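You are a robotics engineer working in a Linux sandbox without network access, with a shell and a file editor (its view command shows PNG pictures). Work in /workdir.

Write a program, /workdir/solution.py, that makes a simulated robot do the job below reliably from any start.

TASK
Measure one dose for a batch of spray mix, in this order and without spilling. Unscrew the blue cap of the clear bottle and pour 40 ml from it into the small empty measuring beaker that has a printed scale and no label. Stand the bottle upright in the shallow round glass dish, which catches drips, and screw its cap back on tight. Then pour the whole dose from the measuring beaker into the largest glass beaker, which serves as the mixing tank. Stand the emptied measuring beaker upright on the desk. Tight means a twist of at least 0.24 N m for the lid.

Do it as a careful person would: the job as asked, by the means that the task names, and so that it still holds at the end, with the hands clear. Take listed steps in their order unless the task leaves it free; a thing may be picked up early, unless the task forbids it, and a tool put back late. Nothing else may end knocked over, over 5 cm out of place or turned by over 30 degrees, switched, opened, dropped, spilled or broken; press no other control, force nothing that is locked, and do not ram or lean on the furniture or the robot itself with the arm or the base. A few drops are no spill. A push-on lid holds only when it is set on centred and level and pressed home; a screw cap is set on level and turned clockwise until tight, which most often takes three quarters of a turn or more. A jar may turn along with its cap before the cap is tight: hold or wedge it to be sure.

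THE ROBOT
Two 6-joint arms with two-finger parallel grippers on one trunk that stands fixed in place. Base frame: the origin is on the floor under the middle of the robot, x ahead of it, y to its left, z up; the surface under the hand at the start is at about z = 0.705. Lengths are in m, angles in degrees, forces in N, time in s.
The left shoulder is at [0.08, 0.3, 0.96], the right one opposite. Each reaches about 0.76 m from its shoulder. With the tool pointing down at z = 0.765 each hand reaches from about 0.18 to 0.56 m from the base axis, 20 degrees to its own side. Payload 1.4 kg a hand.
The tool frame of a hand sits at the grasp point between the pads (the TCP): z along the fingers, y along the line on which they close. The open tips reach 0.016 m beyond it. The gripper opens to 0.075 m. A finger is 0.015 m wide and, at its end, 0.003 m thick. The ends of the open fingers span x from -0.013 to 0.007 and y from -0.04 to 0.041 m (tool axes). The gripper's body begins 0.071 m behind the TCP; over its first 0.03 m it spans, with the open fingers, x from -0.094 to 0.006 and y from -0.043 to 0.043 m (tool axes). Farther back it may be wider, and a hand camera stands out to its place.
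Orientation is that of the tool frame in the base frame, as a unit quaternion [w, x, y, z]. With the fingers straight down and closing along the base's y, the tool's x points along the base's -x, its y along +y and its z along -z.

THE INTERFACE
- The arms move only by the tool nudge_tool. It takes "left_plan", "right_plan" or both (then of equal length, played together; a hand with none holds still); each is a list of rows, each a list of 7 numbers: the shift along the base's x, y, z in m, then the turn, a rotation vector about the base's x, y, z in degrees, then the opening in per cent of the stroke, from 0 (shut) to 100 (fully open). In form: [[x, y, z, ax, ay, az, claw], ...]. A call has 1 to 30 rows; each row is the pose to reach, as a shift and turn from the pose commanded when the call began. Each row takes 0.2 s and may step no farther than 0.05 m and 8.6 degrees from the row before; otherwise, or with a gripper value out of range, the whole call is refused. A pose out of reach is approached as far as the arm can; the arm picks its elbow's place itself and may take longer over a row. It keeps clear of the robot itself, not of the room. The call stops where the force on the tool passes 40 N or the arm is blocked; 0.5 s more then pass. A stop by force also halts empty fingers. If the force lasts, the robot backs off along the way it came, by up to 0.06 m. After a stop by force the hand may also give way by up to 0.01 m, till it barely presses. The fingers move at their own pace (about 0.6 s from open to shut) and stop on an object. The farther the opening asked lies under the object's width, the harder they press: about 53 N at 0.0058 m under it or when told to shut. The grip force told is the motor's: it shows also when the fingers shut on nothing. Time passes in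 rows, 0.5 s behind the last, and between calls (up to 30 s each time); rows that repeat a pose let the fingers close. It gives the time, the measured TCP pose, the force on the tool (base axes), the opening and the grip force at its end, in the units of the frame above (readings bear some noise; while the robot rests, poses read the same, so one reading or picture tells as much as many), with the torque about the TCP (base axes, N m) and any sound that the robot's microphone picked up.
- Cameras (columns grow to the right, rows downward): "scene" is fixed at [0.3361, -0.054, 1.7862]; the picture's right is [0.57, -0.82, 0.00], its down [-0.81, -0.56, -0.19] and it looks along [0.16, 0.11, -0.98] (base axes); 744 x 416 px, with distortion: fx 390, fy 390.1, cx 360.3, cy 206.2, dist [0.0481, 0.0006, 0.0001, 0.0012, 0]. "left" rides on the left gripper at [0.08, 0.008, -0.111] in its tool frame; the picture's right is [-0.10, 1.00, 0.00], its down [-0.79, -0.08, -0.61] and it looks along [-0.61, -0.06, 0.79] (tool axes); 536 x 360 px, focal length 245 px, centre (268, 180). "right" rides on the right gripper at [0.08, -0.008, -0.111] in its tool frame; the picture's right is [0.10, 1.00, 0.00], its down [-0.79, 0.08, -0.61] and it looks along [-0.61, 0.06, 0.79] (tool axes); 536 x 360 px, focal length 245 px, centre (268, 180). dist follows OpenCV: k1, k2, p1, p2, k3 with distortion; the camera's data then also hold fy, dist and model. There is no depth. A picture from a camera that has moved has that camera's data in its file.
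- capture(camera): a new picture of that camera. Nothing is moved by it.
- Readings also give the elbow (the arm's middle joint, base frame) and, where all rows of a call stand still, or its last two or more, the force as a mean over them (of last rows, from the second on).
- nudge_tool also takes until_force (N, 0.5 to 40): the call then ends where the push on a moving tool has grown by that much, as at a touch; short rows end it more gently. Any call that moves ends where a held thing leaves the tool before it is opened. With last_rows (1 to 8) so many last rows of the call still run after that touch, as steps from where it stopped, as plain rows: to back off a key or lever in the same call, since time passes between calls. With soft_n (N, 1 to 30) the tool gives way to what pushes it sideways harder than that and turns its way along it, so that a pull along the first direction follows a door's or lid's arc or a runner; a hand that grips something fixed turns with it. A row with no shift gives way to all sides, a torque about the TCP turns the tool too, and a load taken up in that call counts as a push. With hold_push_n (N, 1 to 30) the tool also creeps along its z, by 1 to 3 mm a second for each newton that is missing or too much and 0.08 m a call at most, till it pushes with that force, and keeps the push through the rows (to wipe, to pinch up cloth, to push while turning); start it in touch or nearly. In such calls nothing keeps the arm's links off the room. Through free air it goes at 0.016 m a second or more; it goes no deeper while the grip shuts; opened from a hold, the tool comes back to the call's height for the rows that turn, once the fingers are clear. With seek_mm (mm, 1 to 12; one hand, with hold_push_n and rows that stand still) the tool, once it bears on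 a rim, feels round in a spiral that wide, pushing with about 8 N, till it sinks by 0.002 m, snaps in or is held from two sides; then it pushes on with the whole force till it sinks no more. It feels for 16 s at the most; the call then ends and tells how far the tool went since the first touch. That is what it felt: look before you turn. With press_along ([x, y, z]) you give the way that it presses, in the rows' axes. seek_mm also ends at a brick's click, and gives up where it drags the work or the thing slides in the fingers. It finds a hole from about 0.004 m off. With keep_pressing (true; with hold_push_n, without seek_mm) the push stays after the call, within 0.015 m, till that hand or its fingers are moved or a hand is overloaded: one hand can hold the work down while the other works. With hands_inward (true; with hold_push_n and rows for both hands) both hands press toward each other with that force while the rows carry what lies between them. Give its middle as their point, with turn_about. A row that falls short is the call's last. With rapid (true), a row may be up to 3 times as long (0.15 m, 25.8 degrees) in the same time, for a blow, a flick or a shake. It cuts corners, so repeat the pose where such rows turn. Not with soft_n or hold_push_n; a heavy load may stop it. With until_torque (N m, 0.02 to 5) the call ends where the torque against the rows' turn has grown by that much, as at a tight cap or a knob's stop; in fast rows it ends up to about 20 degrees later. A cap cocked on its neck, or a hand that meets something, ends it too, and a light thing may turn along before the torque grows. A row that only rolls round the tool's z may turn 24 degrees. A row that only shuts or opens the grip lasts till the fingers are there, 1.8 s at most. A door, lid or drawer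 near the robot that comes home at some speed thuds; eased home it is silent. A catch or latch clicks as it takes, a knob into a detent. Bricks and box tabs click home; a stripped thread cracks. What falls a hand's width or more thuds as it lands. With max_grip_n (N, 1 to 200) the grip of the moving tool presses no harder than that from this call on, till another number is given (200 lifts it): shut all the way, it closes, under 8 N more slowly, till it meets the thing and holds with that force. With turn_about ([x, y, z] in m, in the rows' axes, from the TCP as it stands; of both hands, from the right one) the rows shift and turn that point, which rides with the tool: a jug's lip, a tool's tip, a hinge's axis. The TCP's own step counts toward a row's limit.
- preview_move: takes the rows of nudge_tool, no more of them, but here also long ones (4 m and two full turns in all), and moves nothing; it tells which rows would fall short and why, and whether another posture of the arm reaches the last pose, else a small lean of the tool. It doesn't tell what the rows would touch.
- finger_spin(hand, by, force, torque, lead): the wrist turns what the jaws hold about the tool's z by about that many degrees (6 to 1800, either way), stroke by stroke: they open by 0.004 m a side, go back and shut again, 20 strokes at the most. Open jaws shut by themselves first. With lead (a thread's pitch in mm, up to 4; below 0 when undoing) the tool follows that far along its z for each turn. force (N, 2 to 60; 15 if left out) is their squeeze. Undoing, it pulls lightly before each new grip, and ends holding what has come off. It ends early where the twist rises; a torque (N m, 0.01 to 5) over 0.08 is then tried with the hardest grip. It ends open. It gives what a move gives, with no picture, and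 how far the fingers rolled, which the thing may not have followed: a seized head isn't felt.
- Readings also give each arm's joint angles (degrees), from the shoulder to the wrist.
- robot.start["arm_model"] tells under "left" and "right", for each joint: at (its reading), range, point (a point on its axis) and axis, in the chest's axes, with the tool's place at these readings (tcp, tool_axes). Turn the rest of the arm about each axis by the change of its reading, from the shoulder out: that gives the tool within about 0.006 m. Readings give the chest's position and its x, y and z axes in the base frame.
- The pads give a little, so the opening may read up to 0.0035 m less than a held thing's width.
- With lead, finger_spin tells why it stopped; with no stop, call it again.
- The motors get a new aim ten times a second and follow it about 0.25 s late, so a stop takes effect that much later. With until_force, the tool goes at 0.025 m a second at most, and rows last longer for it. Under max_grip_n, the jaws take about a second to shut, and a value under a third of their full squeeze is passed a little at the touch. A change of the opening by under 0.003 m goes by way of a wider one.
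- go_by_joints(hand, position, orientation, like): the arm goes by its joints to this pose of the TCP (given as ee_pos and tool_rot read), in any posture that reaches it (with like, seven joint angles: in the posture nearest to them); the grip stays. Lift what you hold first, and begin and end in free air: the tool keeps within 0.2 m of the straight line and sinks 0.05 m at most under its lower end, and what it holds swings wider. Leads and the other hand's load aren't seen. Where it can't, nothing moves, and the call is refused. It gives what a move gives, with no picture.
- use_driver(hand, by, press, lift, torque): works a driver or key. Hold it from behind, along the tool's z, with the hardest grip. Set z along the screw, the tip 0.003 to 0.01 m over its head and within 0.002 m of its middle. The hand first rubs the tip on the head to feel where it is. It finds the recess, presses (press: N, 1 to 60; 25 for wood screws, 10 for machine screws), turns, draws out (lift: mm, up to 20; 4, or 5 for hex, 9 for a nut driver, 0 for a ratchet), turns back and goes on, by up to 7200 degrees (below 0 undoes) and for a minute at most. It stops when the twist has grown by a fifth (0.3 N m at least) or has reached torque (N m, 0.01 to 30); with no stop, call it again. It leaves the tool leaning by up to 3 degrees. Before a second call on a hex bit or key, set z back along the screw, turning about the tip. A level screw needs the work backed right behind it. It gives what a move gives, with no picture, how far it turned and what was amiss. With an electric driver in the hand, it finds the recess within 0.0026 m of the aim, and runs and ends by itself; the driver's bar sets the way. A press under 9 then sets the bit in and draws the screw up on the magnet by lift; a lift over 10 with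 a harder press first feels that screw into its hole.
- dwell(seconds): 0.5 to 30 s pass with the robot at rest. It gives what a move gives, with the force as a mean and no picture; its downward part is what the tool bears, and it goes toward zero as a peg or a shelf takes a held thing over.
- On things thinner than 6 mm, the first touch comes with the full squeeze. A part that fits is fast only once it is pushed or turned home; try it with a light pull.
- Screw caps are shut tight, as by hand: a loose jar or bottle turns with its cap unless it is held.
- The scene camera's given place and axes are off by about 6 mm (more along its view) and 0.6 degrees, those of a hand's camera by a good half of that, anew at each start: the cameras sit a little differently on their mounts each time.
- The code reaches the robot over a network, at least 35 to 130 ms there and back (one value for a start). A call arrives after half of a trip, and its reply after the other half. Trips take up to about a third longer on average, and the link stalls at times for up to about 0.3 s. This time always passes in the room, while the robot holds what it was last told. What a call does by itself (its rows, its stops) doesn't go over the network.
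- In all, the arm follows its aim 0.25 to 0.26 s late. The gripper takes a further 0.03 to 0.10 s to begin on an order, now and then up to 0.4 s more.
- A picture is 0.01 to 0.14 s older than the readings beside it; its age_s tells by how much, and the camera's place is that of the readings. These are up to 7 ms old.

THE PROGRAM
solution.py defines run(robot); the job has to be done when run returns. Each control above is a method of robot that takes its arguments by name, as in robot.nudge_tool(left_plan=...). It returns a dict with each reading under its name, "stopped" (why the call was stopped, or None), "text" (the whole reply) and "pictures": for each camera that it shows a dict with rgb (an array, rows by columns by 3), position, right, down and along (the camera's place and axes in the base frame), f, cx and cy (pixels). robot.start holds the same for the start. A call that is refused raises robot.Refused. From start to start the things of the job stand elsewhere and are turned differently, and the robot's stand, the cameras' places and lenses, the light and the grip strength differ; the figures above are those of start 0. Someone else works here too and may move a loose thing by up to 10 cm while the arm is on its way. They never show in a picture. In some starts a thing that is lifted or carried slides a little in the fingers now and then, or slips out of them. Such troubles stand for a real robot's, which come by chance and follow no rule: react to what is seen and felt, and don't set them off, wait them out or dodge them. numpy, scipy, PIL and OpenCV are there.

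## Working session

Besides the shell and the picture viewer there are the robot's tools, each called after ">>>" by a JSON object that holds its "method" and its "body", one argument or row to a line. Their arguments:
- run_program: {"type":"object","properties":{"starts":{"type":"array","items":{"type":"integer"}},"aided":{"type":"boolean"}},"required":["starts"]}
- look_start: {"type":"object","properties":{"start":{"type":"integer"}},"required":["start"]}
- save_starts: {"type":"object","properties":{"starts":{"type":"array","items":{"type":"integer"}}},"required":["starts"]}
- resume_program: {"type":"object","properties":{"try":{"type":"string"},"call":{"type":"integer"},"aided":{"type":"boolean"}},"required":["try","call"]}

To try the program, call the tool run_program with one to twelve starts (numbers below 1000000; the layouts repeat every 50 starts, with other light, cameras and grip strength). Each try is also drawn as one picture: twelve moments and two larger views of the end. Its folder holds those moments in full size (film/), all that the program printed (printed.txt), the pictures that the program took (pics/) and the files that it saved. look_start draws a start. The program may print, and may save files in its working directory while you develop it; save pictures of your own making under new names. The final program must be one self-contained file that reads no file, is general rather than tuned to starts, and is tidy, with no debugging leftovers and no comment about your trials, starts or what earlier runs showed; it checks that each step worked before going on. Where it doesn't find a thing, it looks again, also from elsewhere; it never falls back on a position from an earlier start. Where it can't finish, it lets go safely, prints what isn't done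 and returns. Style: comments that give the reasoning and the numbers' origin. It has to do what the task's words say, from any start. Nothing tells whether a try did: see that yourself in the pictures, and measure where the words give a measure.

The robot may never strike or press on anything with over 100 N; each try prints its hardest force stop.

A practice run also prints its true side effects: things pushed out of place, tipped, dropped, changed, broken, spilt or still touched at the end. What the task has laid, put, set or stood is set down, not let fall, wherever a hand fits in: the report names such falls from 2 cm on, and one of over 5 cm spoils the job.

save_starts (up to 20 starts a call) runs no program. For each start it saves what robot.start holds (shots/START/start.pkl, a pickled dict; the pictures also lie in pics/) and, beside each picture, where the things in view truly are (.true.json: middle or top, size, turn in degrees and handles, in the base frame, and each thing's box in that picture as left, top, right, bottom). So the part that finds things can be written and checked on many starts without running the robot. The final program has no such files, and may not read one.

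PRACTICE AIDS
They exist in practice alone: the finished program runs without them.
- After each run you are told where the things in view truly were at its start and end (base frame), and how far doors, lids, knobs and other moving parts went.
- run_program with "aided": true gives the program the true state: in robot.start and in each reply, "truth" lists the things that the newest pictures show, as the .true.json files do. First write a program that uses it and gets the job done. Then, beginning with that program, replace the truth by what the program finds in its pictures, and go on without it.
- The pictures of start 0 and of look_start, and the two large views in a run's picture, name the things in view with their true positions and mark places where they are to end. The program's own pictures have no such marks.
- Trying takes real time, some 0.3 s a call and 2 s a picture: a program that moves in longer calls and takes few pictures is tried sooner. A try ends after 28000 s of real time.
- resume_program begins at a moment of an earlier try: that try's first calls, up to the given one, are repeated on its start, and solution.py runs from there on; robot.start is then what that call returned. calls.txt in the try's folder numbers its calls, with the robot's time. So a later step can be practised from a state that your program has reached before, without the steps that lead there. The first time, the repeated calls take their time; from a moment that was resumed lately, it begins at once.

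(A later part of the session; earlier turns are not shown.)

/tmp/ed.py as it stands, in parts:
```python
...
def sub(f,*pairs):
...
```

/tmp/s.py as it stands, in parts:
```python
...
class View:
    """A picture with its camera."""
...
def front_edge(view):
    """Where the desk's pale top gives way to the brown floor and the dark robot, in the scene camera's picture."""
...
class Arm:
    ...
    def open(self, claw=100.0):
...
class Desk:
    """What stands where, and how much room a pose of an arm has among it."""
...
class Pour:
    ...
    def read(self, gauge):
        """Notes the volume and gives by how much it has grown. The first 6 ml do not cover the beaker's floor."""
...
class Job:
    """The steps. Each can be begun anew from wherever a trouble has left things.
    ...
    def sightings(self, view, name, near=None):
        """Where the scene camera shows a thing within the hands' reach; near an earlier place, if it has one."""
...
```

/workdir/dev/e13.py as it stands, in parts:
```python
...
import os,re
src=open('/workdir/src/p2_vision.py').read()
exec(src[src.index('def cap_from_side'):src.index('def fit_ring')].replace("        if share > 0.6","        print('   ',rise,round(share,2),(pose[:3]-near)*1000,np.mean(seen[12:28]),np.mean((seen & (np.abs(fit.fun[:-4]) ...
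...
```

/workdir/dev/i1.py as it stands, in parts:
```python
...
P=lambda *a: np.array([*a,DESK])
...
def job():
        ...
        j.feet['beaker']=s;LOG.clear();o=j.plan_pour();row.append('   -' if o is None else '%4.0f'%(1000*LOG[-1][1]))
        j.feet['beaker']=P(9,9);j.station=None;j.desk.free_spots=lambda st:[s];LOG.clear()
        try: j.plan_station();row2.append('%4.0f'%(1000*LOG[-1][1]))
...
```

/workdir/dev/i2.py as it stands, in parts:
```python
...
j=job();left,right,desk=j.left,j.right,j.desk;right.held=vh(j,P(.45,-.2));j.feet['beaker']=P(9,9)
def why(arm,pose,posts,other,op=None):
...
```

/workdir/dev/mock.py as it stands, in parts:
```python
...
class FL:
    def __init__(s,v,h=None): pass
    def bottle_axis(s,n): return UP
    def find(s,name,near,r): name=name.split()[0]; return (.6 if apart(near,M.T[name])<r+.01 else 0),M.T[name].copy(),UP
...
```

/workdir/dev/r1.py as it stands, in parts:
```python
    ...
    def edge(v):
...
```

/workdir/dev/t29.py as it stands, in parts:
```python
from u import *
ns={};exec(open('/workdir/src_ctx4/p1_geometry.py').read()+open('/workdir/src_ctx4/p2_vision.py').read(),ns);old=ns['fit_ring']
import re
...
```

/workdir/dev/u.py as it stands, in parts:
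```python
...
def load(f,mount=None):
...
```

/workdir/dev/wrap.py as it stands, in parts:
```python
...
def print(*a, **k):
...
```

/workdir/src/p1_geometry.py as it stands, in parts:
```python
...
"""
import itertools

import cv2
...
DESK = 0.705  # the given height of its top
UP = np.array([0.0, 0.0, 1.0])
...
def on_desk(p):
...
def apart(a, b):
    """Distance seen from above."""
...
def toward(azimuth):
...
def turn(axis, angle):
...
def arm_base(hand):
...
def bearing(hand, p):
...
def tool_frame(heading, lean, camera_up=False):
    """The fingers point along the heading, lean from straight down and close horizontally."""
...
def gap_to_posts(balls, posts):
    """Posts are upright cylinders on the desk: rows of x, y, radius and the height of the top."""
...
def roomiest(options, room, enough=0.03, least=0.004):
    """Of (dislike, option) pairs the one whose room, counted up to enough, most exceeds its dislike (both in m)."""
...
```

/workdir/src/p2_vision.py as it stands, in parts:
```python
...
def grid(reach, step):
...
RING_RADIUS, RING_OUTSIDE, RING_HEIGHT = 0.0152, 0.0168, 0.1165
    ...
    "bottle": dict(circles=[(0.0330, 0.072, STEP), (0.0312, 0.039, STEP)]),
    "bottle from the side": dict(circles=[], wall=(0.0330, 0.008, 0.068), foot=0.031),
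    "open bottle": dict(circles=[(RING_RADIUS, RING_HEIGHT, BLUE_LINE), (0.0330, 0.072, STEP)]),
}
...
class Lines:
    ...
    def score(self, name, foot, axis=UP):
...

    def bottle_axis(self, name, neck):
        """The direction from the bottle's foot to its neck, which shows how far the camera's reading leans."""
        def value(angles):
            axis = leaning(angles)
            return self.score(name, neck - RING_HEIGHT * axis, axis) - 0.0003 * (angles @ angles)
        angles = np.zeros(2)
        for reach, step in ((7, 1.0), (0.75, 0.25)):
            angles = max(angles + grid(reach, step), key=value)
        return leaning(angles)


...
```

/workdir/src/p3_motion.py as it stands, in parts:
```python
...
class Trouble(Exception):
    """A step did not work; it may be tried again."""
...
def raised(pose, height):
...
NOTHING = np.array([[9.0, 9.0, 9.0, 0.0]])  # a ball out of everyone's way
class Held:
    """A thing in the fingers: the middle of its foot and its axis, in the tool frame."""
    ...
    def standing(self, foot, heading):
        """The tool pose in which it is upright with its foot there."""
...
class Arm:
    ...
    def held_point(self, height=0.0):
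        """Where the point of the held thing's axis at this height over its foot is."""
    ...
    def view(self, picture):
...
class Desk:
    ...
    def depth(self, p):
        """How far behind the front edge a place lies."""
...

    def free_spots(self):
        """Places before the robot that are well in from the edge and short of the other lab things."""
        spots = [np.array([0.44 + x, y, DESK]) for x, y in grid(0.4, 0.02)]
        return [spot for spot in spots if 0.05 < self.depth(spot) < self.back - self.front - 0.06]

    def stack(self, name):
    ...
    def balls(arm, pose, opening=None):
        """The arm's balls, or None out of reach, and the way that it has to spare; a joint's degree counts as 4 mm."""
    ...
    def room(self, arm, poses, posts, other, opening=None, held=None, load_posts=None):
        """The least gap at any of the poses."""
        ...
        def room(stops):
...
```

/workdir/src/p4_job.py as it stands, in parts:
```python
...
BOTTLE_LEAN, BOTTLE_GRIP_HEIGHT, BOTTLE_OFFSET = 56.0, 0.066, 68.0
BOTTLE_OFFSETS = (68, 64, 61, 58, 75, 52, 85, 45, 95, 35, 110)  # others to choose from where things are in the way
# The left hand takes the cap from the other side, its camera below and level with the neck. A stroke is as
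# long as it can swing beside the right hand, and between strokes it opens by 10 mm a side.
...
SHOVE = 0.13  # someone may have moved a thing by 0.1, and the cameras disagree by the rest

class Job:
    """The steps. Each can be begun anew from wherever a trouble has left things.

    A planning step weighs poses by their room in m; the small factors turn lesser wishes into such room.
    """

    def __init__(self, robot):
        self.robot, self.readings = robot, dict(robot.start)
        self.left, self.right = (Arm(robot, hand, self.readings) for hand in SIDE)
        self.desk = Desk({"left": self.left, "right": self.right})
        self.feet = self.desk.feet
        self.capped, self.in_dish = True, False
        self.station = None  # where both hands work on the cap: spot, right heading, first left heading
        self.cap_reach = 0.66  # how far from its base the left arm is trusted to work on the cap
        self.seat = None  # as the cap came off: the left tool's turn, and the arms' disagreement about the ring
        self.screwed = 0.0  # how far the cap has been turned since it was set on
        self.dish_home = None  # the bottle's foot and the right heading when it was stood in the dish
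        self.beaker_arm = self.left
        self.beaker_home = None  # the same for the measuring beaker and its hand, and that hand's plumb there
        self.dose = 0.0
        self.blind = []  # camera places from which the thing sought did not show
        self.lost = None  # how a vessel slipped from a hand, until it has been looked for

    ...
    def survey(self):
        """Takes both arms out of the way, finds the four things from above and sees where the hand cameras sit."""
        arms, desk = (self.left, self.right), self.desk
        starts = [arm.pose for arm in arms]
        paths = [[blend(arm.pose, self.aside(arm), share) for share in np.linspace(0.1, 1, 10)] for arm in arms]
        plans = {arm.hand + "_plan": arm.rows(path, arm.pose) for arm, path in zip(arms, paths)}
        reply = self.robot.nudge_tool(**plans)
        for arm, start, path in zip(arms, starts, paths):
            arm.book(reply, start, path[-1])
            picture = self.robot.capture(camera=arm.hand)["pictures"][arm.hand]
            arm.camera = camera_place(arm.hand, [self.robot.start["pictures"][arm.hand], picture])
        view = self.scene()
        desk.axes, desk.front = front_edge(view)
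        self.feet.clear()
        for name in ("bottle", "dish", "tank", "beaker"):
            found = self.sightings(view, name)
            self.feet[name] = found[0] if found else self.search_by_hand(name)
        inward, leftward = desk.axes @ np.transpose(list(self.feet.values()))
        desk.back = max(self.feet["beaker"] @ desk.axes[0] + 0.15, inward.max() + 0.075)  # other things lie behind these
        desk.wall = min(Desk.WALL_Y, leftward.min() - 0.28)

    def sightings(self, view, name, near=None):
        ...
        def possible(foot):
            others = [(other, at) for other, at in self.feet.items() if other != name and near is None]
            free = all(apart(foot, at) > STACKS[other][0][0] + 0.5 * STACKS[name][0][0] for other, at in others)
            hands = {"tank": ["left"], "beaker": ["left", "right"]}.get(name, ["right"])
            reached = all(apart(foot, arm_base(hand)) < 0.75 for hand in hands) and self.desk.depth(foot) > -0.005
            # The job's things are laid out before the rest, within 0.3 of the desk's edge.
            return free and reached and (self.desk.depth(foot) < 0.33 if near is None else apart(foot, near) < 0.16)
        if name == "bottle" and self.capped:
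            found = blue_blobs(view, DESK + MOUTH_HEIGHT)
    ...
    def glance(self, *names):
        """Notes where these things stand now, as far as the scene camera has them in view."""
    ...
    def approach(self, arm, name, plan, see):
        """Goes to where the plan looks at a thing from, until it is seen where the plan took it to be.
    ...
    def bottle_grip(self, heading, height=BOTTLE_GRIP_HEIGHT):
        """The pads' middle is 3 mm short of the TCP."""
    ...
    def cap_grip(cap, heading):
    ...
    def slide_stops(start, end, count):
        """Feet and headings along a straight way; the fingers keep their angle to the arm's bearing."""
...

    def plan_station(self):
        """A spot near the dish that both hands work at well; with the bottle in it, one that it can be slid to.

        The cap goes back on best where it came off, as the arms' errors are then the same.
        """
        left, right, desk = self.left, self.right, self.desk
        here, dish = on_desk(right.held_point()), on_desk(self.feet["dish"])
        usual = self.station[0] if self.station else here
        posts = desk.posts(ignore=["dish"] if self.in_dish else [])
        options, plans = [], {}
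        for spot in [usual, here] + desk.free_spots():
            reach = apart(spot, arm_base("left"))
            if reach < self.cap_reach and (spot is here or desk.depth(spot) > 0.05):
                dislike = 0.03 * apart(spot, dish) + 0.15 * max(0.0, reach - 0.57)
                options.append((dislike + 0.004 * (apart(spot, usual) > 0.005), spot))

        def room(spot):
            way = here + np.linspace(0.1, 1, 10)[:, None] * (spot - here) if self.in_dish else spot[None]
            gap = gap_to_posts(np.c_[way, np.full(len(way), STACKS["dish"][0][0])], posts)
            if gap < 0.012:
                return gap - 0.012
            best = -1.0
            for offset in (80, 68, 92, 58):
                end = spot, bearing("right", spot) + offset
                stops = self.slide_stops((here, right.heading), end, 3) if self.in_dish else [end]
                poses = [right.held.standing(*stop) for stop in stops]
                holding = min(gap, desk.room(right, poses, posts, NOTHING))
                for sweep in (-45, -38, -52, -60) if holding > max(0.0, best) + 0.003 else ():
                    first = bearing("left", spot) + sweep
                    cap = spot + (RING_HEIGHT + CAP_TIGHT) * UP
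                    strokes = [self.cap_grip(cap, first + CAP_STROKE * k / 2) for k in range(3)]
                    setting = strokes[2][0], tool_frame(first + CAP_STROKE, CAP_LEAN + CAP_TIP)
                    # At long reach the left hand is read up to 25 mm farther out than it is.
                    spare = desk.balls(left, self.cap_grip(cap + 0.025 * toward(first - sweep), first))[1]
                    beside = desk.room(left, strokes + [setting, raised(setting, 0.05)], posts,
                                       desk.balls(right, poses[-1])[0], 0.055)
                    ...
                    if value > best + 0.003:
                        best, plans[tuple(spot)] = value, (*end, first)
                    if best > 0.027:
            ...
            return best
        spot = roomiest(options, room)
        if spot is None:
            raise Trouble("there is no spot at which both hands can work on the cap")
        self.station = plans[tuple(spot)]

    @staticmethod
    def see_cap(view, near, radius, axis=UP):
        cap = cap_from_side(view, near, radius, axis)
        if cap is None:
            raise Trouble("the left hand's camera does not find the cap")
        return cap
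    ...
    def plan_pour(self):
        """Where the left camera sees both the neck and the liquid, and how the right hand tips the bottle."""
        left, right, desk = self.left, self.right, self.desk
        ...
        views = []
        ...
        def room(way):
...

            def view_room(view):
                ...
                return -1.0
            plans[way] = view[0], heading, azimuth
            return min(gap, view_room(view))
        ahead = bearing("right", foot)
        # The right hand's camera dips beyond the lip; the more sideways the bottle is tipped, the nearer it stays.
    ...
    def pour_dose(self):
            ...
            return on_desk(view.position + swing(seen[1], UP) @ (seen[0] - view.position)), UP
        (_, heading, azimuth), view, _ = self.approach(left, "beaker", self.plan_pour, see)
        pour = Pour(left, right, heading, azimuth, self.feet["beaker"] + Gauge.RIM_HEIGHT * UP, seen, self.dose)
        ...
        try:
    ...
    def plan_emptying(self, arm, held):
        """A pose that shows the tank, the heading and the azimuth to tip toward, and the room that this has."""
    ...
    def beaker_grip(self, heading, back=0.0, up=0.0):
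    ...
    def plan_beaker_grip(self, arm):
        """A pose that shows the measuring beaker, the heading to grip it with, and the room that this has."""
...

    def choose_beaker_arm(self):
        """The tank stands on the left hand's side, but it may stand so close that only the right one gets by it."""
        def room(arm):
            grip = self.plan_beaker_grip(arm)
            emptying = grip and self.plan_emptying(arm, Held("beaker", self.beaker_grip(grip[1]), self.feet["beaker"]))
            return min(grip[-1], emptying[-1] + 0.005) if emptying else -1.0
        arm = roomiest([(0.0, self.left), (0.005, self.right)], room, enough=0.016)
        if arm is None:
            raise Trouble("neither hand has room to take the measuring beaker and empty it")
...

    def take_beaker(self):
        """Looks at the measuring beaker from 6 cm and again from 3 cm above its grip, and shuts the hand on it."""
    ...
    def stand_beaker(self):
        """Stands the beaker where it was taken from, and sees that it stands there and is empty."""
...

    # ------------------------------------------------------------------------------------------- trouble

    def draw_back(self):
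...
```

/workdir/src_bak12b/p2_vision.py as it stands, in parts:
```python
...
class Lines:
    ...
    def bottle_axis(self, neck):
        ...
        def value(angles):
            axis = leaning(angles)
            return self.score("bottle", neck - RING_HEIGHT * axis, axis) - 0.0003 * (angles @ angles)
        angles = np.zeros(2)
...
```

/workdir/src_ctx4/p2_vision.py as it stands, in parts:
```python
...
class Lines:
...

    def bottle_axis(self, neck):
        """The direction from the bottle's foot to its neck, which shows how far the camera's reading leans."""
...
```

View /workdir/runs/027_start94/pics/000_scene.png

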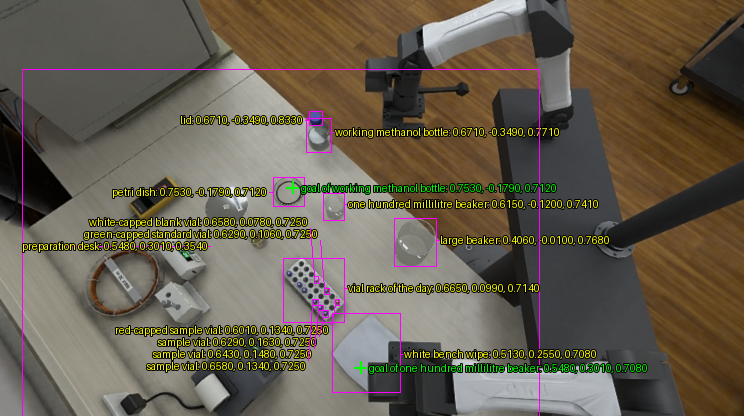

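```bash
cd /workdir/dev; sed -i 's/def bottle_axis(s,n)/def bottle_axis(s,*a)/' mock.py; sed -i 's/free_spots=lambda st:/free_spots=lambda:/' i1.py; cat > j1.py <<'E'
from i2 import *
for spot in (P(.50,-.10),P(.52,-.06),P(.52,-.02),P(.52,.02),P(.50,.06),P(.54,.02),P(.48,.1),P(.46,.12),P(.43,.14),P(.40,.16)):
  print('%.2f %.2f d%.2f L%.2f R%.2f'%(*spot[:2],desk.depth(spot),apart(spot,arm_base('left')),apart(spot,arm_base('right'))))
  posts=desk.posts()
  print('   right',*['%d:%.0f%s'%(o,1000*w[0],w[1]) for o in (35,45,52,58,68,80,92) for w in [why(right,right.held.standing(spot,bearing('right',spot)+o),posts,NOTHING)]])
  rb=desk.balls(right,right.held.standing(spot,bearing('right',spot)+58))[0]
  if rb is None: rb=NOTHING
  print('   left ',end='')
  for h in range(-80,31,10):
    g,w=why(left,j.cap_grip(spot+.128*UP,bearing('left',spot)+h),posts,rb,.055);print('%d:%.0f%s'%(h,1000*g,w),end=' ')
  print()
E
time python j1.py; time timeout 500 python i1.py
```

```text
0.50 -0.10 d0.08 L0.59 R0.48
   right 35:-115spare 45:-100misc 52:-100misc 58:21spare 68:43fing 80:22spare 92:-100reach
   left -80:-100reach -70:-100reach -60:-100reach -50:14spare -40:24arm -30:17arm -20:10cam -10:4arm 0:-3arm 10:-11arm 20:-18arm 30:-25arm 
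0.52 -0.06 d0.13 L0.58 R0.52
   right 35:-120spare 45:-100misc 52:-100misc 58:11spare 68:31fing 80:4spare 92:-100reach
   left -80:-100reach -70:-100reach -60:7spare -50:20spare -40:23arm -30:17arm -20:10arm -10:3arm 0:-4arm 10:-12arm 20:-19arm 30:-25arm 
0.52 -0.02 d0.15 L0.56 R0.54
   right 35:-122spare 45:-100misc 52:-100misc 58:7spare 68:19fing 80:-100reach 92:-100reach
   left -80:-100reach -70:5spare -60:20spare -50:29arm -40:23arm -30:17arm -20:10arm -10:3arm 0:-4arm 10:-11arm 20:-18arm 30:-25arm 
0.52 0.02 d0.18 L0.54 R0.56
   right 35:-124spare 45:-100misc 52:-100misc 58:3spare 68:15spare 80:-100reach 92:-100reach
   left -80:-100reach -70:17spare -60:31spare -50:29arm -40:23arm -30:17arm -20:10arm -10:3arm 0:-4arm 10:-11arm 20:-18arm 30:-25arm 
0.50 0.06 d0.20 L0.50 R0.57
   right 35:-125spare 45:-100misc 52:-100misc 58:-12fing 68:-4fing 80:-100reach 92:-100reach
   left -80:21spare -70:33arm -60:33fing -50:30arm -40:24arm -30:18arm -20:11arm -10:5arm 0:-3arm 10:-10arm 20:-17arm 30:-24arm 
0.54 0.02 d0.20 L0.56 R0.58
   right 35:-126spare 45:-100misc 52:-100misc 58:-100misc 68:6spare 80:-100reach 92:-100reach
   left -80:-100reach -70:8spare -60:22spare -50:28arm -40:22arm -30:16arm -20:9arm -10:2arm 0:-5arm 10:-13arm 20:-20arm 30:-26arm 
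0.48 0.10 d0.21 L0.47 R0.58
   right 35:-126spare 45:-100misc 52:-100misc 58:-100misc 68:-3fing 80:-100reach 92:-100reach
   left -80:28arm -70:33arm -60:34arm -50:31arm -40:25arm -30:19arm -20:12arm -10:5arm 0:-2arm 10:-9arm 20:-16arm 30:-23arm 
0.46 0.12 d0.21 L0.44 R0.58
   right 35:-126spare 45:-100misc 52:-100misc 58:-100misc 68:-2fing 80:-100reach 92:-100reach
   left -80:27arm -70:33arm -60:34arm -50:32arm -40:26arm -30:20arm -20:13arm -10:6arm 0:-1arm 10:-8arm 20:-15arm 30:-22arm 
0.43 0.14 d0.20 L0.40 R0.57
   right 35:-125spare 45:-100misc 52:-100misc 58:-100misc 68:1body 80:-100reach 92:-100reach
   left -80:25arm -70:31arm -60:34arm -50:33arm -40:27arm -30:21arm -20:15arm -10:8arm 0:1arm 10:-6arm 20:-13arm 30:-20arm 
0.40 0.16 d0.20 L0.37 R0.57
   right 35:-125spare 45:-100misc 52:-100misc 58:-25body 68:-1link 80:-100reach 92:-100reach
   left -80:24arm -70:30arm -60:34arm -50:33arm -40:29arm -30:23arm -20:17arm -10:10arm 0:3arm 10:-4arm 20:-11arm 30:-19arm 
       400  420  440  460  480  500  520  540  560  580  600  620  640   pour | station
  160    -    -    -    -    -    .    .    .    .    .    .    .    .  |    -    -    -    -    -    .    .    .    .    .    .    .    .
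  130    -    -    -    -    -    -    -    .    .    .    .    .    .  |    -    -    -    -    -    -    -    .    .    .    .    .    .
  100    -    -    -    -    -    -    -    -    .    .    .    .    .  |    -    -    -    -    -    -    -    -    .    .    .    .    .
   70    .    .    .    -    -    -    -    -    -    -    .    .    .  |    .    .    .    -    -    -    -    -    -    -    .    .    .
   40    .    .    .    .    .    4    4    -    -    -    -    .    .  |    .    .    .    .    .    -    9    -    -    -    -    .    .
   10    .    .    .    .    .   10    9    4    -    -    -    -    -  |    .    .    .    .    .    -    9    8    -    -    -    -    -
  -20    .    .    .    .    .    -    6    9    -    -    -    -    -  |    .    .    .    .    .    -    9    8    -    -    -    -    -
  -50    .    .    .    .    .    -    -   11    8    -    -    -    -  |    .    .    .    .    .    -    -    -    -    -    -    -    -
  -80    .    .    .    .   21   20   21   12   12    6    -    -    -  |    .    .    .    .    -    -    -    -    -    -    -    -    -
 -110    .    .    .   11   22   21   26   26   17   10    -    -    -  |    .    .    .    -    -    -    -    -    -    -    -    -    -
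 -140    .    .    .    .   25   20   25   23   10   13    -    -    -  |    .    .    .    .    -    -    -    -    -    -    -    -    -
 -170    .    .    .    .    .    .    8   14    5    5    -    -    -  |    .    .    .    .    .    .    -    -    -    -    -    -    -
 -200    .    .    .    .    .    .    .   17   11    4    -    -    -  |    .    .    .    .    .    .    .    -    -    -    -    -    -
 -230    .    .    .    .    .    .    .    .    .    -    -    -    -  |    .    .    .    .    .    .    .    .    .    -    -    -    -
 -260    .    .    .    .    .    .    .    .    .    .    -    -    -  |    .    .    .    .    .    .    .    .    .    .    -    -    -
real	0m1.005s
user	0m0.852s
sys	0m0.111s

real	0m22.517s
user	0m21.228s
sys	0m1.146s
```

```bash
cd /workdir/dev; cat > j2.py <<'E'
from i2 import *
def st_room(spot,offset,sweep,stroke,posts):
    pose=right.held.standing(spot,bearing('right',spot)+offset)
    holding=desk.room(right,[pose],posts,NOTHING,.066)
    if holding<0: return holding,0,0
    first=bearing('left',spot)+sweep;cap=spot+.128*UP
    strokes=[j.cap_grip(cap,first+stroke*k/2) for k in range(3)]
    setting=strokes[2][0],tool_frame(first+stroke,57)
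    spare=desk.balls(left,j.cap_grip(cap+.025*toward(first-sweep),first))[1]
    beside=desk.room(left,strokes+[setting,raised(setting,.05)],posts,desk.balls(right,pose)[0],.055)
    return holding,spare+.005,beside+.005
res=[]
for x in np.arange(.48,.57,.01):
  for y in np.arange(-.16,.06,.01):
    s=P(x,y)
    if desk.depth(s)<.045: continue
    for stroke in (50,35):
      best=max((min(r),o,sw,r) for o in (58,63,68,74,80,86) for sw in (-30,-38,-45,-52,-60,-68) for r in [st_room(s,o,sw,stroke,desk.posts())])
      res.append((stroke,best[0],x,y,best[1],best[2],best[3]))
for stroke in (50,35):
  for r in sorted([r for r in res if r[0]==stroke],key=lambda r:-r[1])[:14]:
    s=P(r[2],r[3]);pose=right.held.standing(s,bearing('right',s)+r[4]);rb=desk.balls(right,pose,.075)[0]
    g=[]
    for b in (P(.46,-.11),P(.48,-.11),P(.48,-.14),P(.5,-.14),P(.54,-.2),P(.56,-.08),P(.615,-.12)):
        j.feet['beaker']=b;g.append(round(1000*gap_to_posts(rb,desk.stack('beaker'))))
    j.feet['beaker']=P(9,9)
    print(r[0],'%.0f (%.2f %.2f) o%d s%d'%(1000*r[1],*r[2:6]),np.round(1000*np.array(r[6])),g)
E
time python j2.py
```

```text
50 13 (0.51 -0.02) o74 s-60 [13. 16. 14.] [-19, -22, -9, -28, 7, -21, 5]
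50 13 (0.51 -0.03) o74 s-60 [16. 13. 14.] [-22, -22, -14, -29, 2, -22, 7]
50 12 (0.52 0.05) o63 s-68 [12. 19. 13.] [27, 13, 33, 22, 49, -16, 28]
50 12 (0.53 0.05) o63 s-68 [14. 15. 12.] [33, 19, 39, 26, 49, -18, 22]
50 12 (0.53 0.04) o63 s-68 [17. 12. 12.] [26, 11, 32, 19, 41, -28, 20]
50 12 (0.51 -0.01) o68 s-60 [13. 19. 12.] [-13, -20, -15, -25, 11, -22, 14]
50 12 (0.51 0.00) o68 s-60 [12. 22. 12.] [-4, -19, -7, -16, 18, -20, 15]
50 12 (0.52 0.03) o63 s-68 [12. 14. 13.] [12, -4, 21, 9, 33, -31, 25]
50 12 (0.52 0.00) o68 s-60 [20. 17. 12.] [0, -10, 0, -13, 18, -20, 6]
50 12 (0.52 -0.01) o68 s-60 [23. 14. 12.] [-8, -15, -7, -23, 11, -17, 5]
50 12 (0.52 0.01) o68 s-60 [17. 20. 12.] [9, -7, 8, -3, 24, -21, 10]
50 12 (0.52 0.02) o68 s-60 [15. 23. 12.] [16, -3, 16, 7, 29, -31, 15]
50 12 (0.52 0.04) o63 s-68 [12. 17. 13.] [19, 5, 26, 15, 41, -24, 26]
50 11 (0.53 0.00) o68 s-60 [16. 13. 11.] [6, -4, 7, -8, 19, -20, -2]
35 17 (0.52 0.01) o68 s-60 [17. 20. 17.] [9, -7, 8, -3, 24, -21, 10]
35 17 (0.52 0.00) o68 s-60 [20. 17. 17.] [0, -10, 0, -13, 18, -20, 6]
35 17 (0.51 -0.04) o74 s-52 [19. 20. 17.] [-22, -22, -17, -23, -4, -22, 7]
35 16 (0.51 -0.05) o74 s-52 [21. 16. 17.] [-21, -22, -22, -20, -11, -20, 2]
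35 16 (0.51 -0.03) o74 s-52 [16. 23. 17.] [-22, -22, -14, -29, 2, -22, 7]
35 15 (0.53 0.01) o63 s-60 [25. 16. 15.] [12, -8, 8, -3, 22, -20, 7]
35 15 (0.53 0.02) o63 s-60 [22. 18. 15.] [15, -3, 16, 7, 27, -29, 12]
35 15 (0.53 0.03) o63 s-60 [20. 21. 15.] [20, 3, 25, 14, 34, -36, 18]
35 15 (0.52 -0.04) o74 s-52 [15. 15. 17.] [-16, -22, -17, -20, -4, -19, -1]
35 15 (0.53 0.04) o63 s-60 [17. 24. 15.] [26, 11, 32, 19, 41, -28, 20]
35 15 (0.50 -0.06) o74 s-52 [20. 17. 15.] [-20, -20, -22, -18, -14, -20, 9]
35 15 (0.52 0.02) o68 s-60 [15. 23. 17.] [16, -3, 16, 7, 29, -31, 15]
35 15 (0.50 -0.05) o74 s-52 [15. 21. 17.] [-22, -21, -21, -20, -10, -20, 11]
35 14 (0.54 0.03) o63 s-60 [16. 16. 14.] [29, 11, 31, 19, 35, -35, 13]
real	0m11.434s
user	0m11.433s
sys	0m0.079s
```

```bash
cd /workdir/dev; cat sc.py; cat /tmp/ed.py; grep -n hold_push ../src/*.py; time python sc.py | tail -30; cat > j3.py <<'E'
from i2 import *
for r in (.6,.65,.68,.70,.72):
  s=on_desk(arm_base('right')+r*toward(10))
  print(r,'grip',*['%d:%.0f'%(l,1000*desk.balls(right,(s+.066*UP,tool_frame(10,l)))[1]) for l in (45,50,55,60,64,68,72)],' hook',*['%d:%.0f'%(l,1000*desk.balls(right,(s+.018*UP,tool_frame(10,l)))[1]) for l in (35,40,45,50,55)])
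E
python j3.py
```

```text
import sys,pickle,time
for _f in ('p1_geometry','p2_vision','p3_motion','p3b_dose','p4_job'): exec(compile(open('/workdir/src/%s.py'%_f).read(),_f,'exec'))
S=pickle.load(open('/workdir/dev/scenes.pk','rb'))
_s=Lines.search;LAST={}
def search(self,name,places,reach):
    o=_s(self,name,places,reach);LAST[name.split()[0]]=o;return o
Lines.search=search
for name,pic,T in S:
    j=Job.__new__(Job);j.capped=True;j.feet={};v=View(pic);t=time.time();j.desk=Desk({});j.desk.axes,j.desk.front=front_edge(v);out=['fr %.0f'%(1000*(.15-j.desk.depth(T['beaker'])))]
    for k in ('bottle','dish','tank','beaker'):
        try:
            j.find_from_above(v,k);e=apart(j.feet[k],T[k])*1000
            sc='' if k=='bottle' else ' %.2f/%.2f'%(max([s for s,f,a in LAST[k] if apart(f,T[k])<.035]+[0]),max(s for s,f,a in LAST[k] if apart(f,T[k])>.05))
            out.append('%s %.0f%s%s'%(k[:2],e,sc,' BAD' if e>30 else ''))
        except Trouble: out.append(k+' NONE')
    if 'v' in sys.argv or any('BAD' in o or 'NONE' in o for o in out) or abs(float(out[0][3:]))>20: print(name[-12:],*out,'%.1fs'%(time.time()-t),sep=' | ')
import sys
def sub(f,*pairs):
    p='/workdir/src/'+f if not f.startswith('/') else f
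    s=open(p).read()
    for a,b in zip(pairs[::2],pairs[1::2]):
        assert s.count(a)==1,(s.count(a),a)
        s=s.replace(a,b)
    open(p,'w').write(s)
../src/p3_motion.py:140:            if "hold_push_n" in options:
s1 | fr -10 | bo 14 | dish NONE | ta 9 0.46/0.20 | be 14 0.40/0.23 | 0.5s
s3 | fr 25 | bo 23 | di 24 0.36/0.16 | ta 20 0.41/0.27 | be 23 0.40/0.34 | 0.5s
s6 | fr -10 | bo 14 | dish NONE | ta 15 0.37/0.24 | be 14 0.38/0.50 | 0.5s
s7 | fr -5 | bo 7 | di 6 0.38/0.12 | tank NONE | be 5 0.47/0.26 | 0.6s
s9 | fr 5 | bottle NONE | di 9 0.35/0.16 | ta 6 0.49/0.20 | be 9 0.49/0.40 | 0.4s
s13 | fr 10 | bo 27 | di 20 0.33/0.20 | tank NONE | be 19 0.42/0.23 | 0.4s
s17 | fr 10 | bo 16 | di 13 0.39/0.18 | tank NONE | be 11 0.46/0.25 | 0.5s
009_start65 | fr -25 | bo 13 | di 10 0.34/0.17 | ta 7 0.50/0.16 | be 9 0.48/0.20 | 0.5s
s151 | fr 15 | bo 16 | dish NONE | ta 17 0.45/0.18 | be 16 0.40/0.23 | 0.5s
s155 | fr 0 | bo 5 | di 3 0.39/0.21 | tank NONE | be 3 0.45/0.27 | 0.5s
s156 | fr 10 | bo 8 | dish NONE | ta 6 0.49/0.21 | be 8 0.35/0.32 | 0.5s
s157 | fr 0 | bo 3 | di 3 0.35/0.11 | tank NONE | be 1 0.48/0.28 | 0.5s
s159 | fr -15 | bo 31 BAD | di 30 0.37/0.22 BAD | ta 24 0.53/0.20 | be 26 0.47/0.29 | 0.5s
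s160 | fr 0 | bo 3 | di 5 0.18/0.16 | ta 3 0.46/0.25 | be 321 0.28/0.31 BAD | 0.5s
s162 | fr 0 | bottle NONE | di 13 0.30/0.13 | tank NONE | be 14 0.37/0.29 | 0.5s
s167 | fr -10 | bo 14 | di 15 0.35/0.14 | tank NONE | be 15 0.46/0.30 | 0.5s
s169 | fr 15 | bo 16 | di 21 0.42/0.15 | ta 14 0.39/0.24 | be 293 0.31/0.31 BAD | 0.5s
011_start3 | fr 25 | bo 23 | di 24 0.37/0.16 | ta 20 0.45/0.27 | be 22 0.38/0.25 | 0.5s
0.6 grip 45:44 50:54 55:62 60:70 64:75 68:79 72:82  hook 35:24 40:34 45:43 50:52 55:60
0.65 grip 45:17 50:26 55:35 60:42 64:47 68:52 72:55  hook 35:-100 40:7 45:16 50:25 55:32
0.68 grip 45:-100 50:10 55:18 60:26 64:31 68:35 72:39  hook 35:-100 40:-100 45:-100 50:8 55:16
0.7 grip 45:-100 50:-100 55:7 60:15 64:20 68:24 72:28  hook 35:-100 40:-100 45:-100 50:-100 55:5
0.72 grip 45:-100 50:-100 55:-100 60:4 64:9 68:14 72:17  hook 35:-100 40:-100 45:-100 50:-100 55:-100
real	0m43.863s
user	0m39.107s
sys	0m4.607s
```

```bash
cd /workdir/dev; cat > j3.py <<'E'
from i2 import *
for roll in (0,30,45,60,90,-45,-90,110):
  out=[]
  for l in (45,50,55,58,61,65,70):
    R=tool_frame(10,l)@turn(UP,roll)
    tips=np.array([(x,y,.016) for x in (-.0075,.007) for y in (-.003,.003)])@R.T;low=tips[tips[:,2].argmin()]
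    best=0
    for r in np.arange(.62,.76,.002):
      s=on_desk(arm_base('right')+r*toward(10));pose=(s+.002*UP-low,R)
      b,sp=desk.balls(right,pose,0.0)
      if sp>.005: best=r;cl=(b[12:,2]-b[12:,3]).min()-DESK;cf=(b[[2,3,4,5,8,9,10,11],2]-b[[2,3,4,5,8,9,10,11],3]).min()-DESK
    out.append('%d:%.3f/%.0f/%.0f'%(l,best,1000*cl,1000*cf))
  print(roll,*out)
E
python j3.py
```

```text
0 45:0.676/21/32 50:0.692/7/30 55:0.708/-6/27 58:0.716/-14/26 61:0.724/-23/24 65:0.732/-34/21 70:0.742/-47/18
30 45:0.678/26/29 50:0.696/13/26 55:0.710/0/23 58:0.718/-8/22 61:0.726/-16/20 65:0.734/-26/17 70:0.742/-39/14
45 45:0.682/34/27 50:0.698/22/24 55:0.714/10/21 58:0.720/2/19 61:0.728/-6/17 65:0.734/-16/14 70:0.742/-29/11
60 45:0.688/45/24 50:0.704/34/21 55:0.718/23/18 58:0.724/15/16 61:0.730/8/14 65:0.736/-2/11 70:0.742/-14/7
90 45:0.704/40/19 50:0.718/32/16 55:0.728/24/12 58:0.732/19/10 61:0.736/14/8 65:0.740/6/5 70:0.742/-2/0
-45 45:0.682/42/27 50:0.698/31/24 55:0.714/19/21 58:0.720/12/19 61:0.728/4/17 65:0.734/-6/14 70:0.742/-18/11
-90 45:0.704/40/19 50:0.718/32/16 55:0.728/24/12 58:0.732/19/10 61:0.736/14/8 65:0.740/6/5 70:0.742/-2/0
110 45:0.712/23/18 50:0.724/14/14 55:0.734/4/10 58:0.738/-1/7 61:0.740/-7/4 65:0.744/-15/-1 70:0.744/-25/-8
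```

```bash
cd /workdir/dev; cat > j4.py <<'E'
import sys,pickle,time
for _f in ('p1_geometry','p2_vision','p3_motion','p3b_dose','p4_job'): exec(compile(open('/workdir/src/%s.py'%_f).read(),_f,'exec'))
S=pickle.load(open('/workdir/dev/scenes.pk','rb'))
R={k:[] for k in ('bottle','dish','tank','beaker')}
for name,pic,T in S:
    j=Job.__new__(Job);j.capped=True;j.feet={};v=View(pic);j.desk=Desk({});j.desk.axes,j.desk.front=front_edge(v)
    for k in R: R[k].append((apart(T[k],arm_base('left')),apart(T[k],arm_base('right')),j.desk.depth(T[k])))
    if name in ('s160','s169'):
        j.feet={k:T[k] for k in ('bottle','dish','tank')}
        print(name,[(np.round([*f[:2],apart(f,arm_base('left')),apart(f,arm_base('right')),j.desk.depth(f)],2)) for f in j.sightings(v,'beaker')])
for k in R: a=np.array(R[k][:-1]);print(k,a.min(0).round(3),a.max(0).round(3),np.round(R[k][-1],3))
E
python j4.py
```

```text
s160 [array([0.46, 0.3 , 0.4 , 0.72, 0.16]), array([0.46, 0.3 , 0.4 , 0.72, 0.16]), array([ 0.46, -0.33,  0.75,  0.4 ,  0.16]), array([ 0.45, -0.02,  0.51,  0.48,  0.15]), array([ 0.45, -0.02,  0.51,  0.48,  0.15]), array([0.42, 0.3 , 0.36, 0.7 , 0.12]), array([ 0.36, -0.3 ,  0.67,  0.3 ,  0.06])]
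s169 [array([ 0.45, -0.31,  0.72,  0.39,  0.13]), array([ 0.45, -0.31,  0.72,  0.39,  0.13]), array([ 0.47, -0.01,  0.51,  0.5 ,  0.15]), array([ 0.47, -0.01,  0.51,  0.5 ,  0.15]), array([0.43, 0.34, 0.38, 0.74, 0.12])]
bottle [0.459 0.245 0.021] [0.793 0.506 0.237] [0.891 0.613 0.026]
dish [0.587 0.34  0.123] [0.85  0.574 0.285] [0.842 0.703 0.204]
tank [0.296 0.492 0.042] [0.513 0.768 0.221] [0.465 0.451 0.078]
beaker [0.434 0.41  0.125] [0.575 0.55  0.175] [0.696 0.583 0.148]
```

```bash
cd /workdir; cat > /tmp/e1.py <<'E'
from ed import sub
sub('p2_vision.py','''    "bottle from the side": dict(circles=[], wall=(0.0330, 0.008, 0.068), foot=0.031),\n''','',
 'def bottle_axis(self, name, neck):','def bottle_axis(self, neck):',
 'self.score(name, neck - RING_HEIGHT * axis, axis)','self.score("bottle", neck - RING_HEIGHT * axis, axis)')
sub('p1_geometry.py','import itertools\n','import contextlib\nimport itertools\n')
sub('p3_motion.py','''    def free_spots(self):
        """Places before the robot that are well in from the edge and short of the other lab things."""
        spots = [np.array([0.44 + x, y, DESK]) for x, y in grid(0.4, 0.02)]
        return [spot for spot in spots if 0.05 < self.depth(spot) < self.back - self.front - 0.06]
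''','''    def free_spots(self, margin=0.05):
        """Places within the right arm's easy reach that are in from the edge and short of the other lab things."""
        spots = [np.array([0.44 + x, y, DESK]) for x, y in grid(0.4, 0.02)]
        return [spot for spot in spots if margin < self.depth(spot) < self.back - self.front - 0.06]
'''.replace("Places within the right arm's easy reach that are in","Places before the robot that are in"))
sub('p4_job.py',
'''# The left hand takes the cap from''','''BOTTLE_REACH = 0.585  # from the arm's base; beyond it that grip gives out
# With its camera below, the hand reaches 0.14 farther, but it can neither pour nor leave the cap free.
LONG_LEAN = 64.0
# The left hand takes the cap from''',
'''        self.beaker_arm = self.left
''','''        self.dish_origin = None  # where the scene camera saw a dish that had to be drawn nearer
        self.beaker_arm = self.left
''',
'''            hands = {"tank": ["left"], "beaker": ["left", "right"]}.get(name, ["right"])
            reached = all(apart(foot, arm_base(hand)) < 0.75 for hand in hands) and self.desk.depth(foot) > -0.005
            # The job's things are laid out before the rest, within 0.3 of the desk's edge.
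            return free and reached and (self.desk.depth(foot) < 0.33 if near is None else apart(foot, near) < 0.16)
''','''            reaches = {"tank": dict(left=0.7), "beaker": dict(left=0.73, right=0.68)}.get(name, dict(right=0.75))
            reached = all(apart(foot, arm_base(hand)) < reach for hand, reach in reaches.items())
            # The job's things are laid out before the rest, within 0.3 of the desk's edge.
            placed = self.desk.depth(foot) < 0.33 if near is None else apart(foot, near) < SHOVE + 0.03
            return free and reached and placed and self.desk.depth(foot) > -0.005
'''.replace('placed','likely'),
'''        desk.back = max(self.feet["beaker"] @ desk.axes[0] + 0.15, inward.max() + 0.075)  # other things lie behind these
''','''        desk.back = max(self.feet["beaker"] @ desk.axes[0] + 0.15, inward.max() + 0.075)  # other things lie behind
''',
'''    def plan_station(self):
        """A spot near the dish that both hands work at well; with the bottle in it, one that it can be slid to.

        The cap goes back on best where it came off, as the arms' errors are then the same.
        """
        left, right, desk = self.left, self.right, self.desk
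        here, dish = on_desk(right.held_point()), on_desk(self.feet["dish"])
        usual = self.station[0] if self.station else here
        posts = desk.posts(ignore=["dish"] if self.in_dish else [])
''','''    def find_station(self, here, heading, sliding):
        """A spot near the dish that both hands work at well, their headings and the room; one to slide to if asked.

        The cap goes back on best where it came off, as the arms' errors are then the same.
        """
        left, right, desk = self.left, self.right, self.desk
        dish, usual = on_desk(self.feet["dish"]), self.station[0] if self.station else here
        posts = desk.posts(ignore=["dish"] if sliding else [])
''',
'''            if reach < self.cap_reach and (spot is here or desk.depth(spot) > 0.05):
''','''            if reach < self.cap_reach and (spot is here or desk.depth(spot) > 0.05) and not beyond_reach(spot):
''',
'''(spot - here) if self.in_dish else spot[None]''','''(spot - here) if sliding else spot[None]''',
'''                stops = self.slide_stops((here, right.heading), end, 3) if self.in_dish else [end]
''','''                stops = self.slide_stops((here, heading), end, max(3, int(apart(here, spot) / 0.04)))
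                stops = stops if sliding else [end]
''',
'''plans[tuple(spot)] = value, (*end, first)''','''plans[tuple(spot)] = value, (*end, first, value)''',
'''        spot = roomiest(options, room)
        if spot is None:
            raise Trouble("there is no spot at which both hands can work on the cap")
        self.station = plans[tuple(spot)]
''','''        spot = roomiest(options, room)
        return None if spot is None else plans[tuple(spot)]

    def plan_station(self):
        station = self.find_station(on_desk(self.right.held_point()), self.right.heading, self.in_dish)
        if station is None:
            self.glance("tank", "beaker")  # one picture has the gap between them right
            raise Trouble("there is no spot at which both hands can work on the cap")
        self.station = station[:3]
''',
'''        """Where the left camera sees both the neck and the liquid, and how the right hand tips the bottle."""''',
'''        """Where the left camera sees both the neck and the liquid, how the right hand tips the bottle, and the room."""''',
'''            plans[way] = view[0], heading, azimuth
            return min(gap, view_room(view))
''','''            plans[way] = view[0], heading, azimuth, min(gap, view_room(view))
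            return plans[way][-1]
''',
'''(_, heading, azimuth), view, _ = self.approach(left, "beaker", self.plan_pour, see)''','''(_, heading, azimuth, _), view, _ = self.approach(left, "beaker", self.plan_pour, see)''',
'''    def choose_beaker_arm(self):
        """The tank stands on the left hand's side, but it may stand so close that only the right one gets by it."""
        def room(arm):
            grip = self.plan_beaker_grip(arm)
            emptying = grip and self.plan_emptying(arm, Held("beaker", self.beaker_grip(grip[1]), self.feet["beaker"]))
            return min(grip[-1], emptying[-1] + 0.005) if emptying else -1.0
        arm = roomiest([(0.0, self.left), (0.005, self.right)], room, enough=0.016)
''','''    def beaker_room(self, arm):
        grip = self.plan_beaker_grip(arm)
        emptying = grip and self.plan_emptying(arm, Held("beaker", self.beaker_grip(grip[1]), self.feet["beaker"]))
        return min(grip[-1], emptying[-1] + 0.005) if emptying else -1.0

    def choose_beaker_arm(self):
        """The tank stands on the left hand's side, but it may stand so close that only the right one gets by it."""
        arm = roomiest([(0.0, self.left), (0.005, self.right)], self.beaker_room, enough=0.016)
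''',
'''class Job:
''','''def beyond_reach(foot):
    return apart(foot, arm_base("right")) > BOTTLE_REACH


def drawn_in(foot):
    """Where a thing is, or else would have to be drawn straight in to, for the right hand's grip on the bottle."""
    if not beyond_reach(foot):
        return on_desk(foot)
    return on_desk(arm_base("right") + (BOTTLE_REACH - 0.04) * toward(bearing("right", foot)))


class Job:
''',
'''    # ------------------------------------------------------------------------------------------- trouble
''','''    # ----------------------------------------------------------------------------------- things far away

    @contextlib.contextmanager
    def supposing(self, holding=False, **feet):
        """Lets plans be tried with things standing elsewhere and, if asked, with the bottle in the right hand."""
        real, held = dict(self.feet), self.right.held
        self.feet.update(feet)
        self.right.held = Held("bottle", self.bottle_grip(0.0), self.feet["bottle"]) if holding else None
        try:
            yield
        finally:
            self.feet.update(real)
            self.right.held = held

    def fetch_beaker(self):
        """If it stands where no dose can be poured, it is moved to a spot that leaves room for each later step."""
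        dish = drawn_in(self.feet["dish"])
        with self.supposing(holding=True):
            if not self.beaker_arm.held and self.plan_pour():
                return

        def room(spot):
            with self.supposing(holding=True, beaker=spot, dish=dish):
                pour = self.plan_pour()
                station = pour and self.find_station(dish, bearing("right", dish) + BOTTLE_OFFSET, True)
            with self.supposing(beaker=spot):
                return min(pour[-1], station[-1], self.beaker_room(self.right)) if station else -1.0
        spots = [spot for spot in self.desk.free_spots(0.04) if not beyond_reach(spot)]
        spot = roomiest([(0.01 * apart(spot, self.feet["beaker"]), spot) for spot in spots], room, enough=0.015)
        if spot is None:
            raise Trouble("there is no spot for the measuring beaker at which the dose can be poured")
        with self.supposing(beaker=spot):
            heading = self.plan_beaker_grip(self.right)[1]
        self.take_beaker()
        self.beaker_home = spot, heading, self.right.plumb
        self.stand_beaker()
        self.glance("tank", "beaker")

    # ------------------------------------------------------------------------------------------- trouble
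''')
E
PYTHONPATH=/tmp python /tmp/e1.py; cd dev; cat > j5.py <<'E'
from i1 import *
import time
j=job();dish=drawn_in(j.feet['dish']);print(dish,j.desk.depth(dish))
for spot in [P(x,y) for x in np.arange(.45,.53,.01) for y in np.arange(-.16,-.06,.01)]:
    if j.desk.depth(spot)<.035: continue
    t=time.time()
    with j.supposing(holding=True,beaker=spot,dish=dish):
        p=j.plan_pour();s=p and j.find_station(dish,bearing('right',dish)+68,True)
    if not s: continue
    with j.supposing(beaker=spot): b=[j.beaker_room(a) for a in (j.left,j.right)]
    print(spot[:2].round(2),'d%.0f'%(1000*j.desk.depth(spot)),'pour %.0f'%(1000*p[-1]),'st',s[0][:2].round(2),round(s[1]),round(s[2]),'%.0f'%(1000*s[3]),np.round(1000*np.array(b)),'%.1fs'%(time.time()-t),flush=True)
E
time python j5.py
```

```text
[ 0.59687774 -0.20625944  0.705     ] 0.07620884730429162
[ 0.45 -0.11] d40 pour 22 st [0.54 0.  ] 100 -84 8 [-1000.    23.] 0.8s
[ 0.45 -0.1 ] d47 pour 20 st [0.54 0.  ] 100 -84 8 [-1000.    23.] 0.8s
[ 0.45 -0.09] d55 pour 17 st [0.54 0.  ] 100 -84 8 [-1000.    23.] 0.9s
[ 0.45 -0.08] d62 pour 10 st [0.54 0.  ] 100 -84 8 [-1000.    16.] 0.8s
[ 0.45 -0.07] d69 pour 5 st [0.54 0.  ] 100 -84 8 [-1000.     7.] 0.8s
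[ 0.46 -0.12] d40 pour 11 st [0.54 0.02] 102 -82 6 [ 5. 23.] 1.0s
[ 0.46 -0.11] d47 pour 11 st [0.54 0.02] 102 -82 6 [-1000.    23.] 0.8s
[ 0.46 -0.1 ] d55 pour 11 st [0.54 0.02] 102 -82 6 [-1000.    23.] 0.8s
[ 0.46 -0.09] d62 pour 13 st [0.54 0.02] 102 -82 6 [-1000.    23.] 0.8s
[ 0.46 -0.08] d69 pour 11 st [0.54 0.02] 102 -82 6 [-1000.    17.] 0.7s
real	0m32.153s
user	0m32.182s
sys	0m0.033s
```

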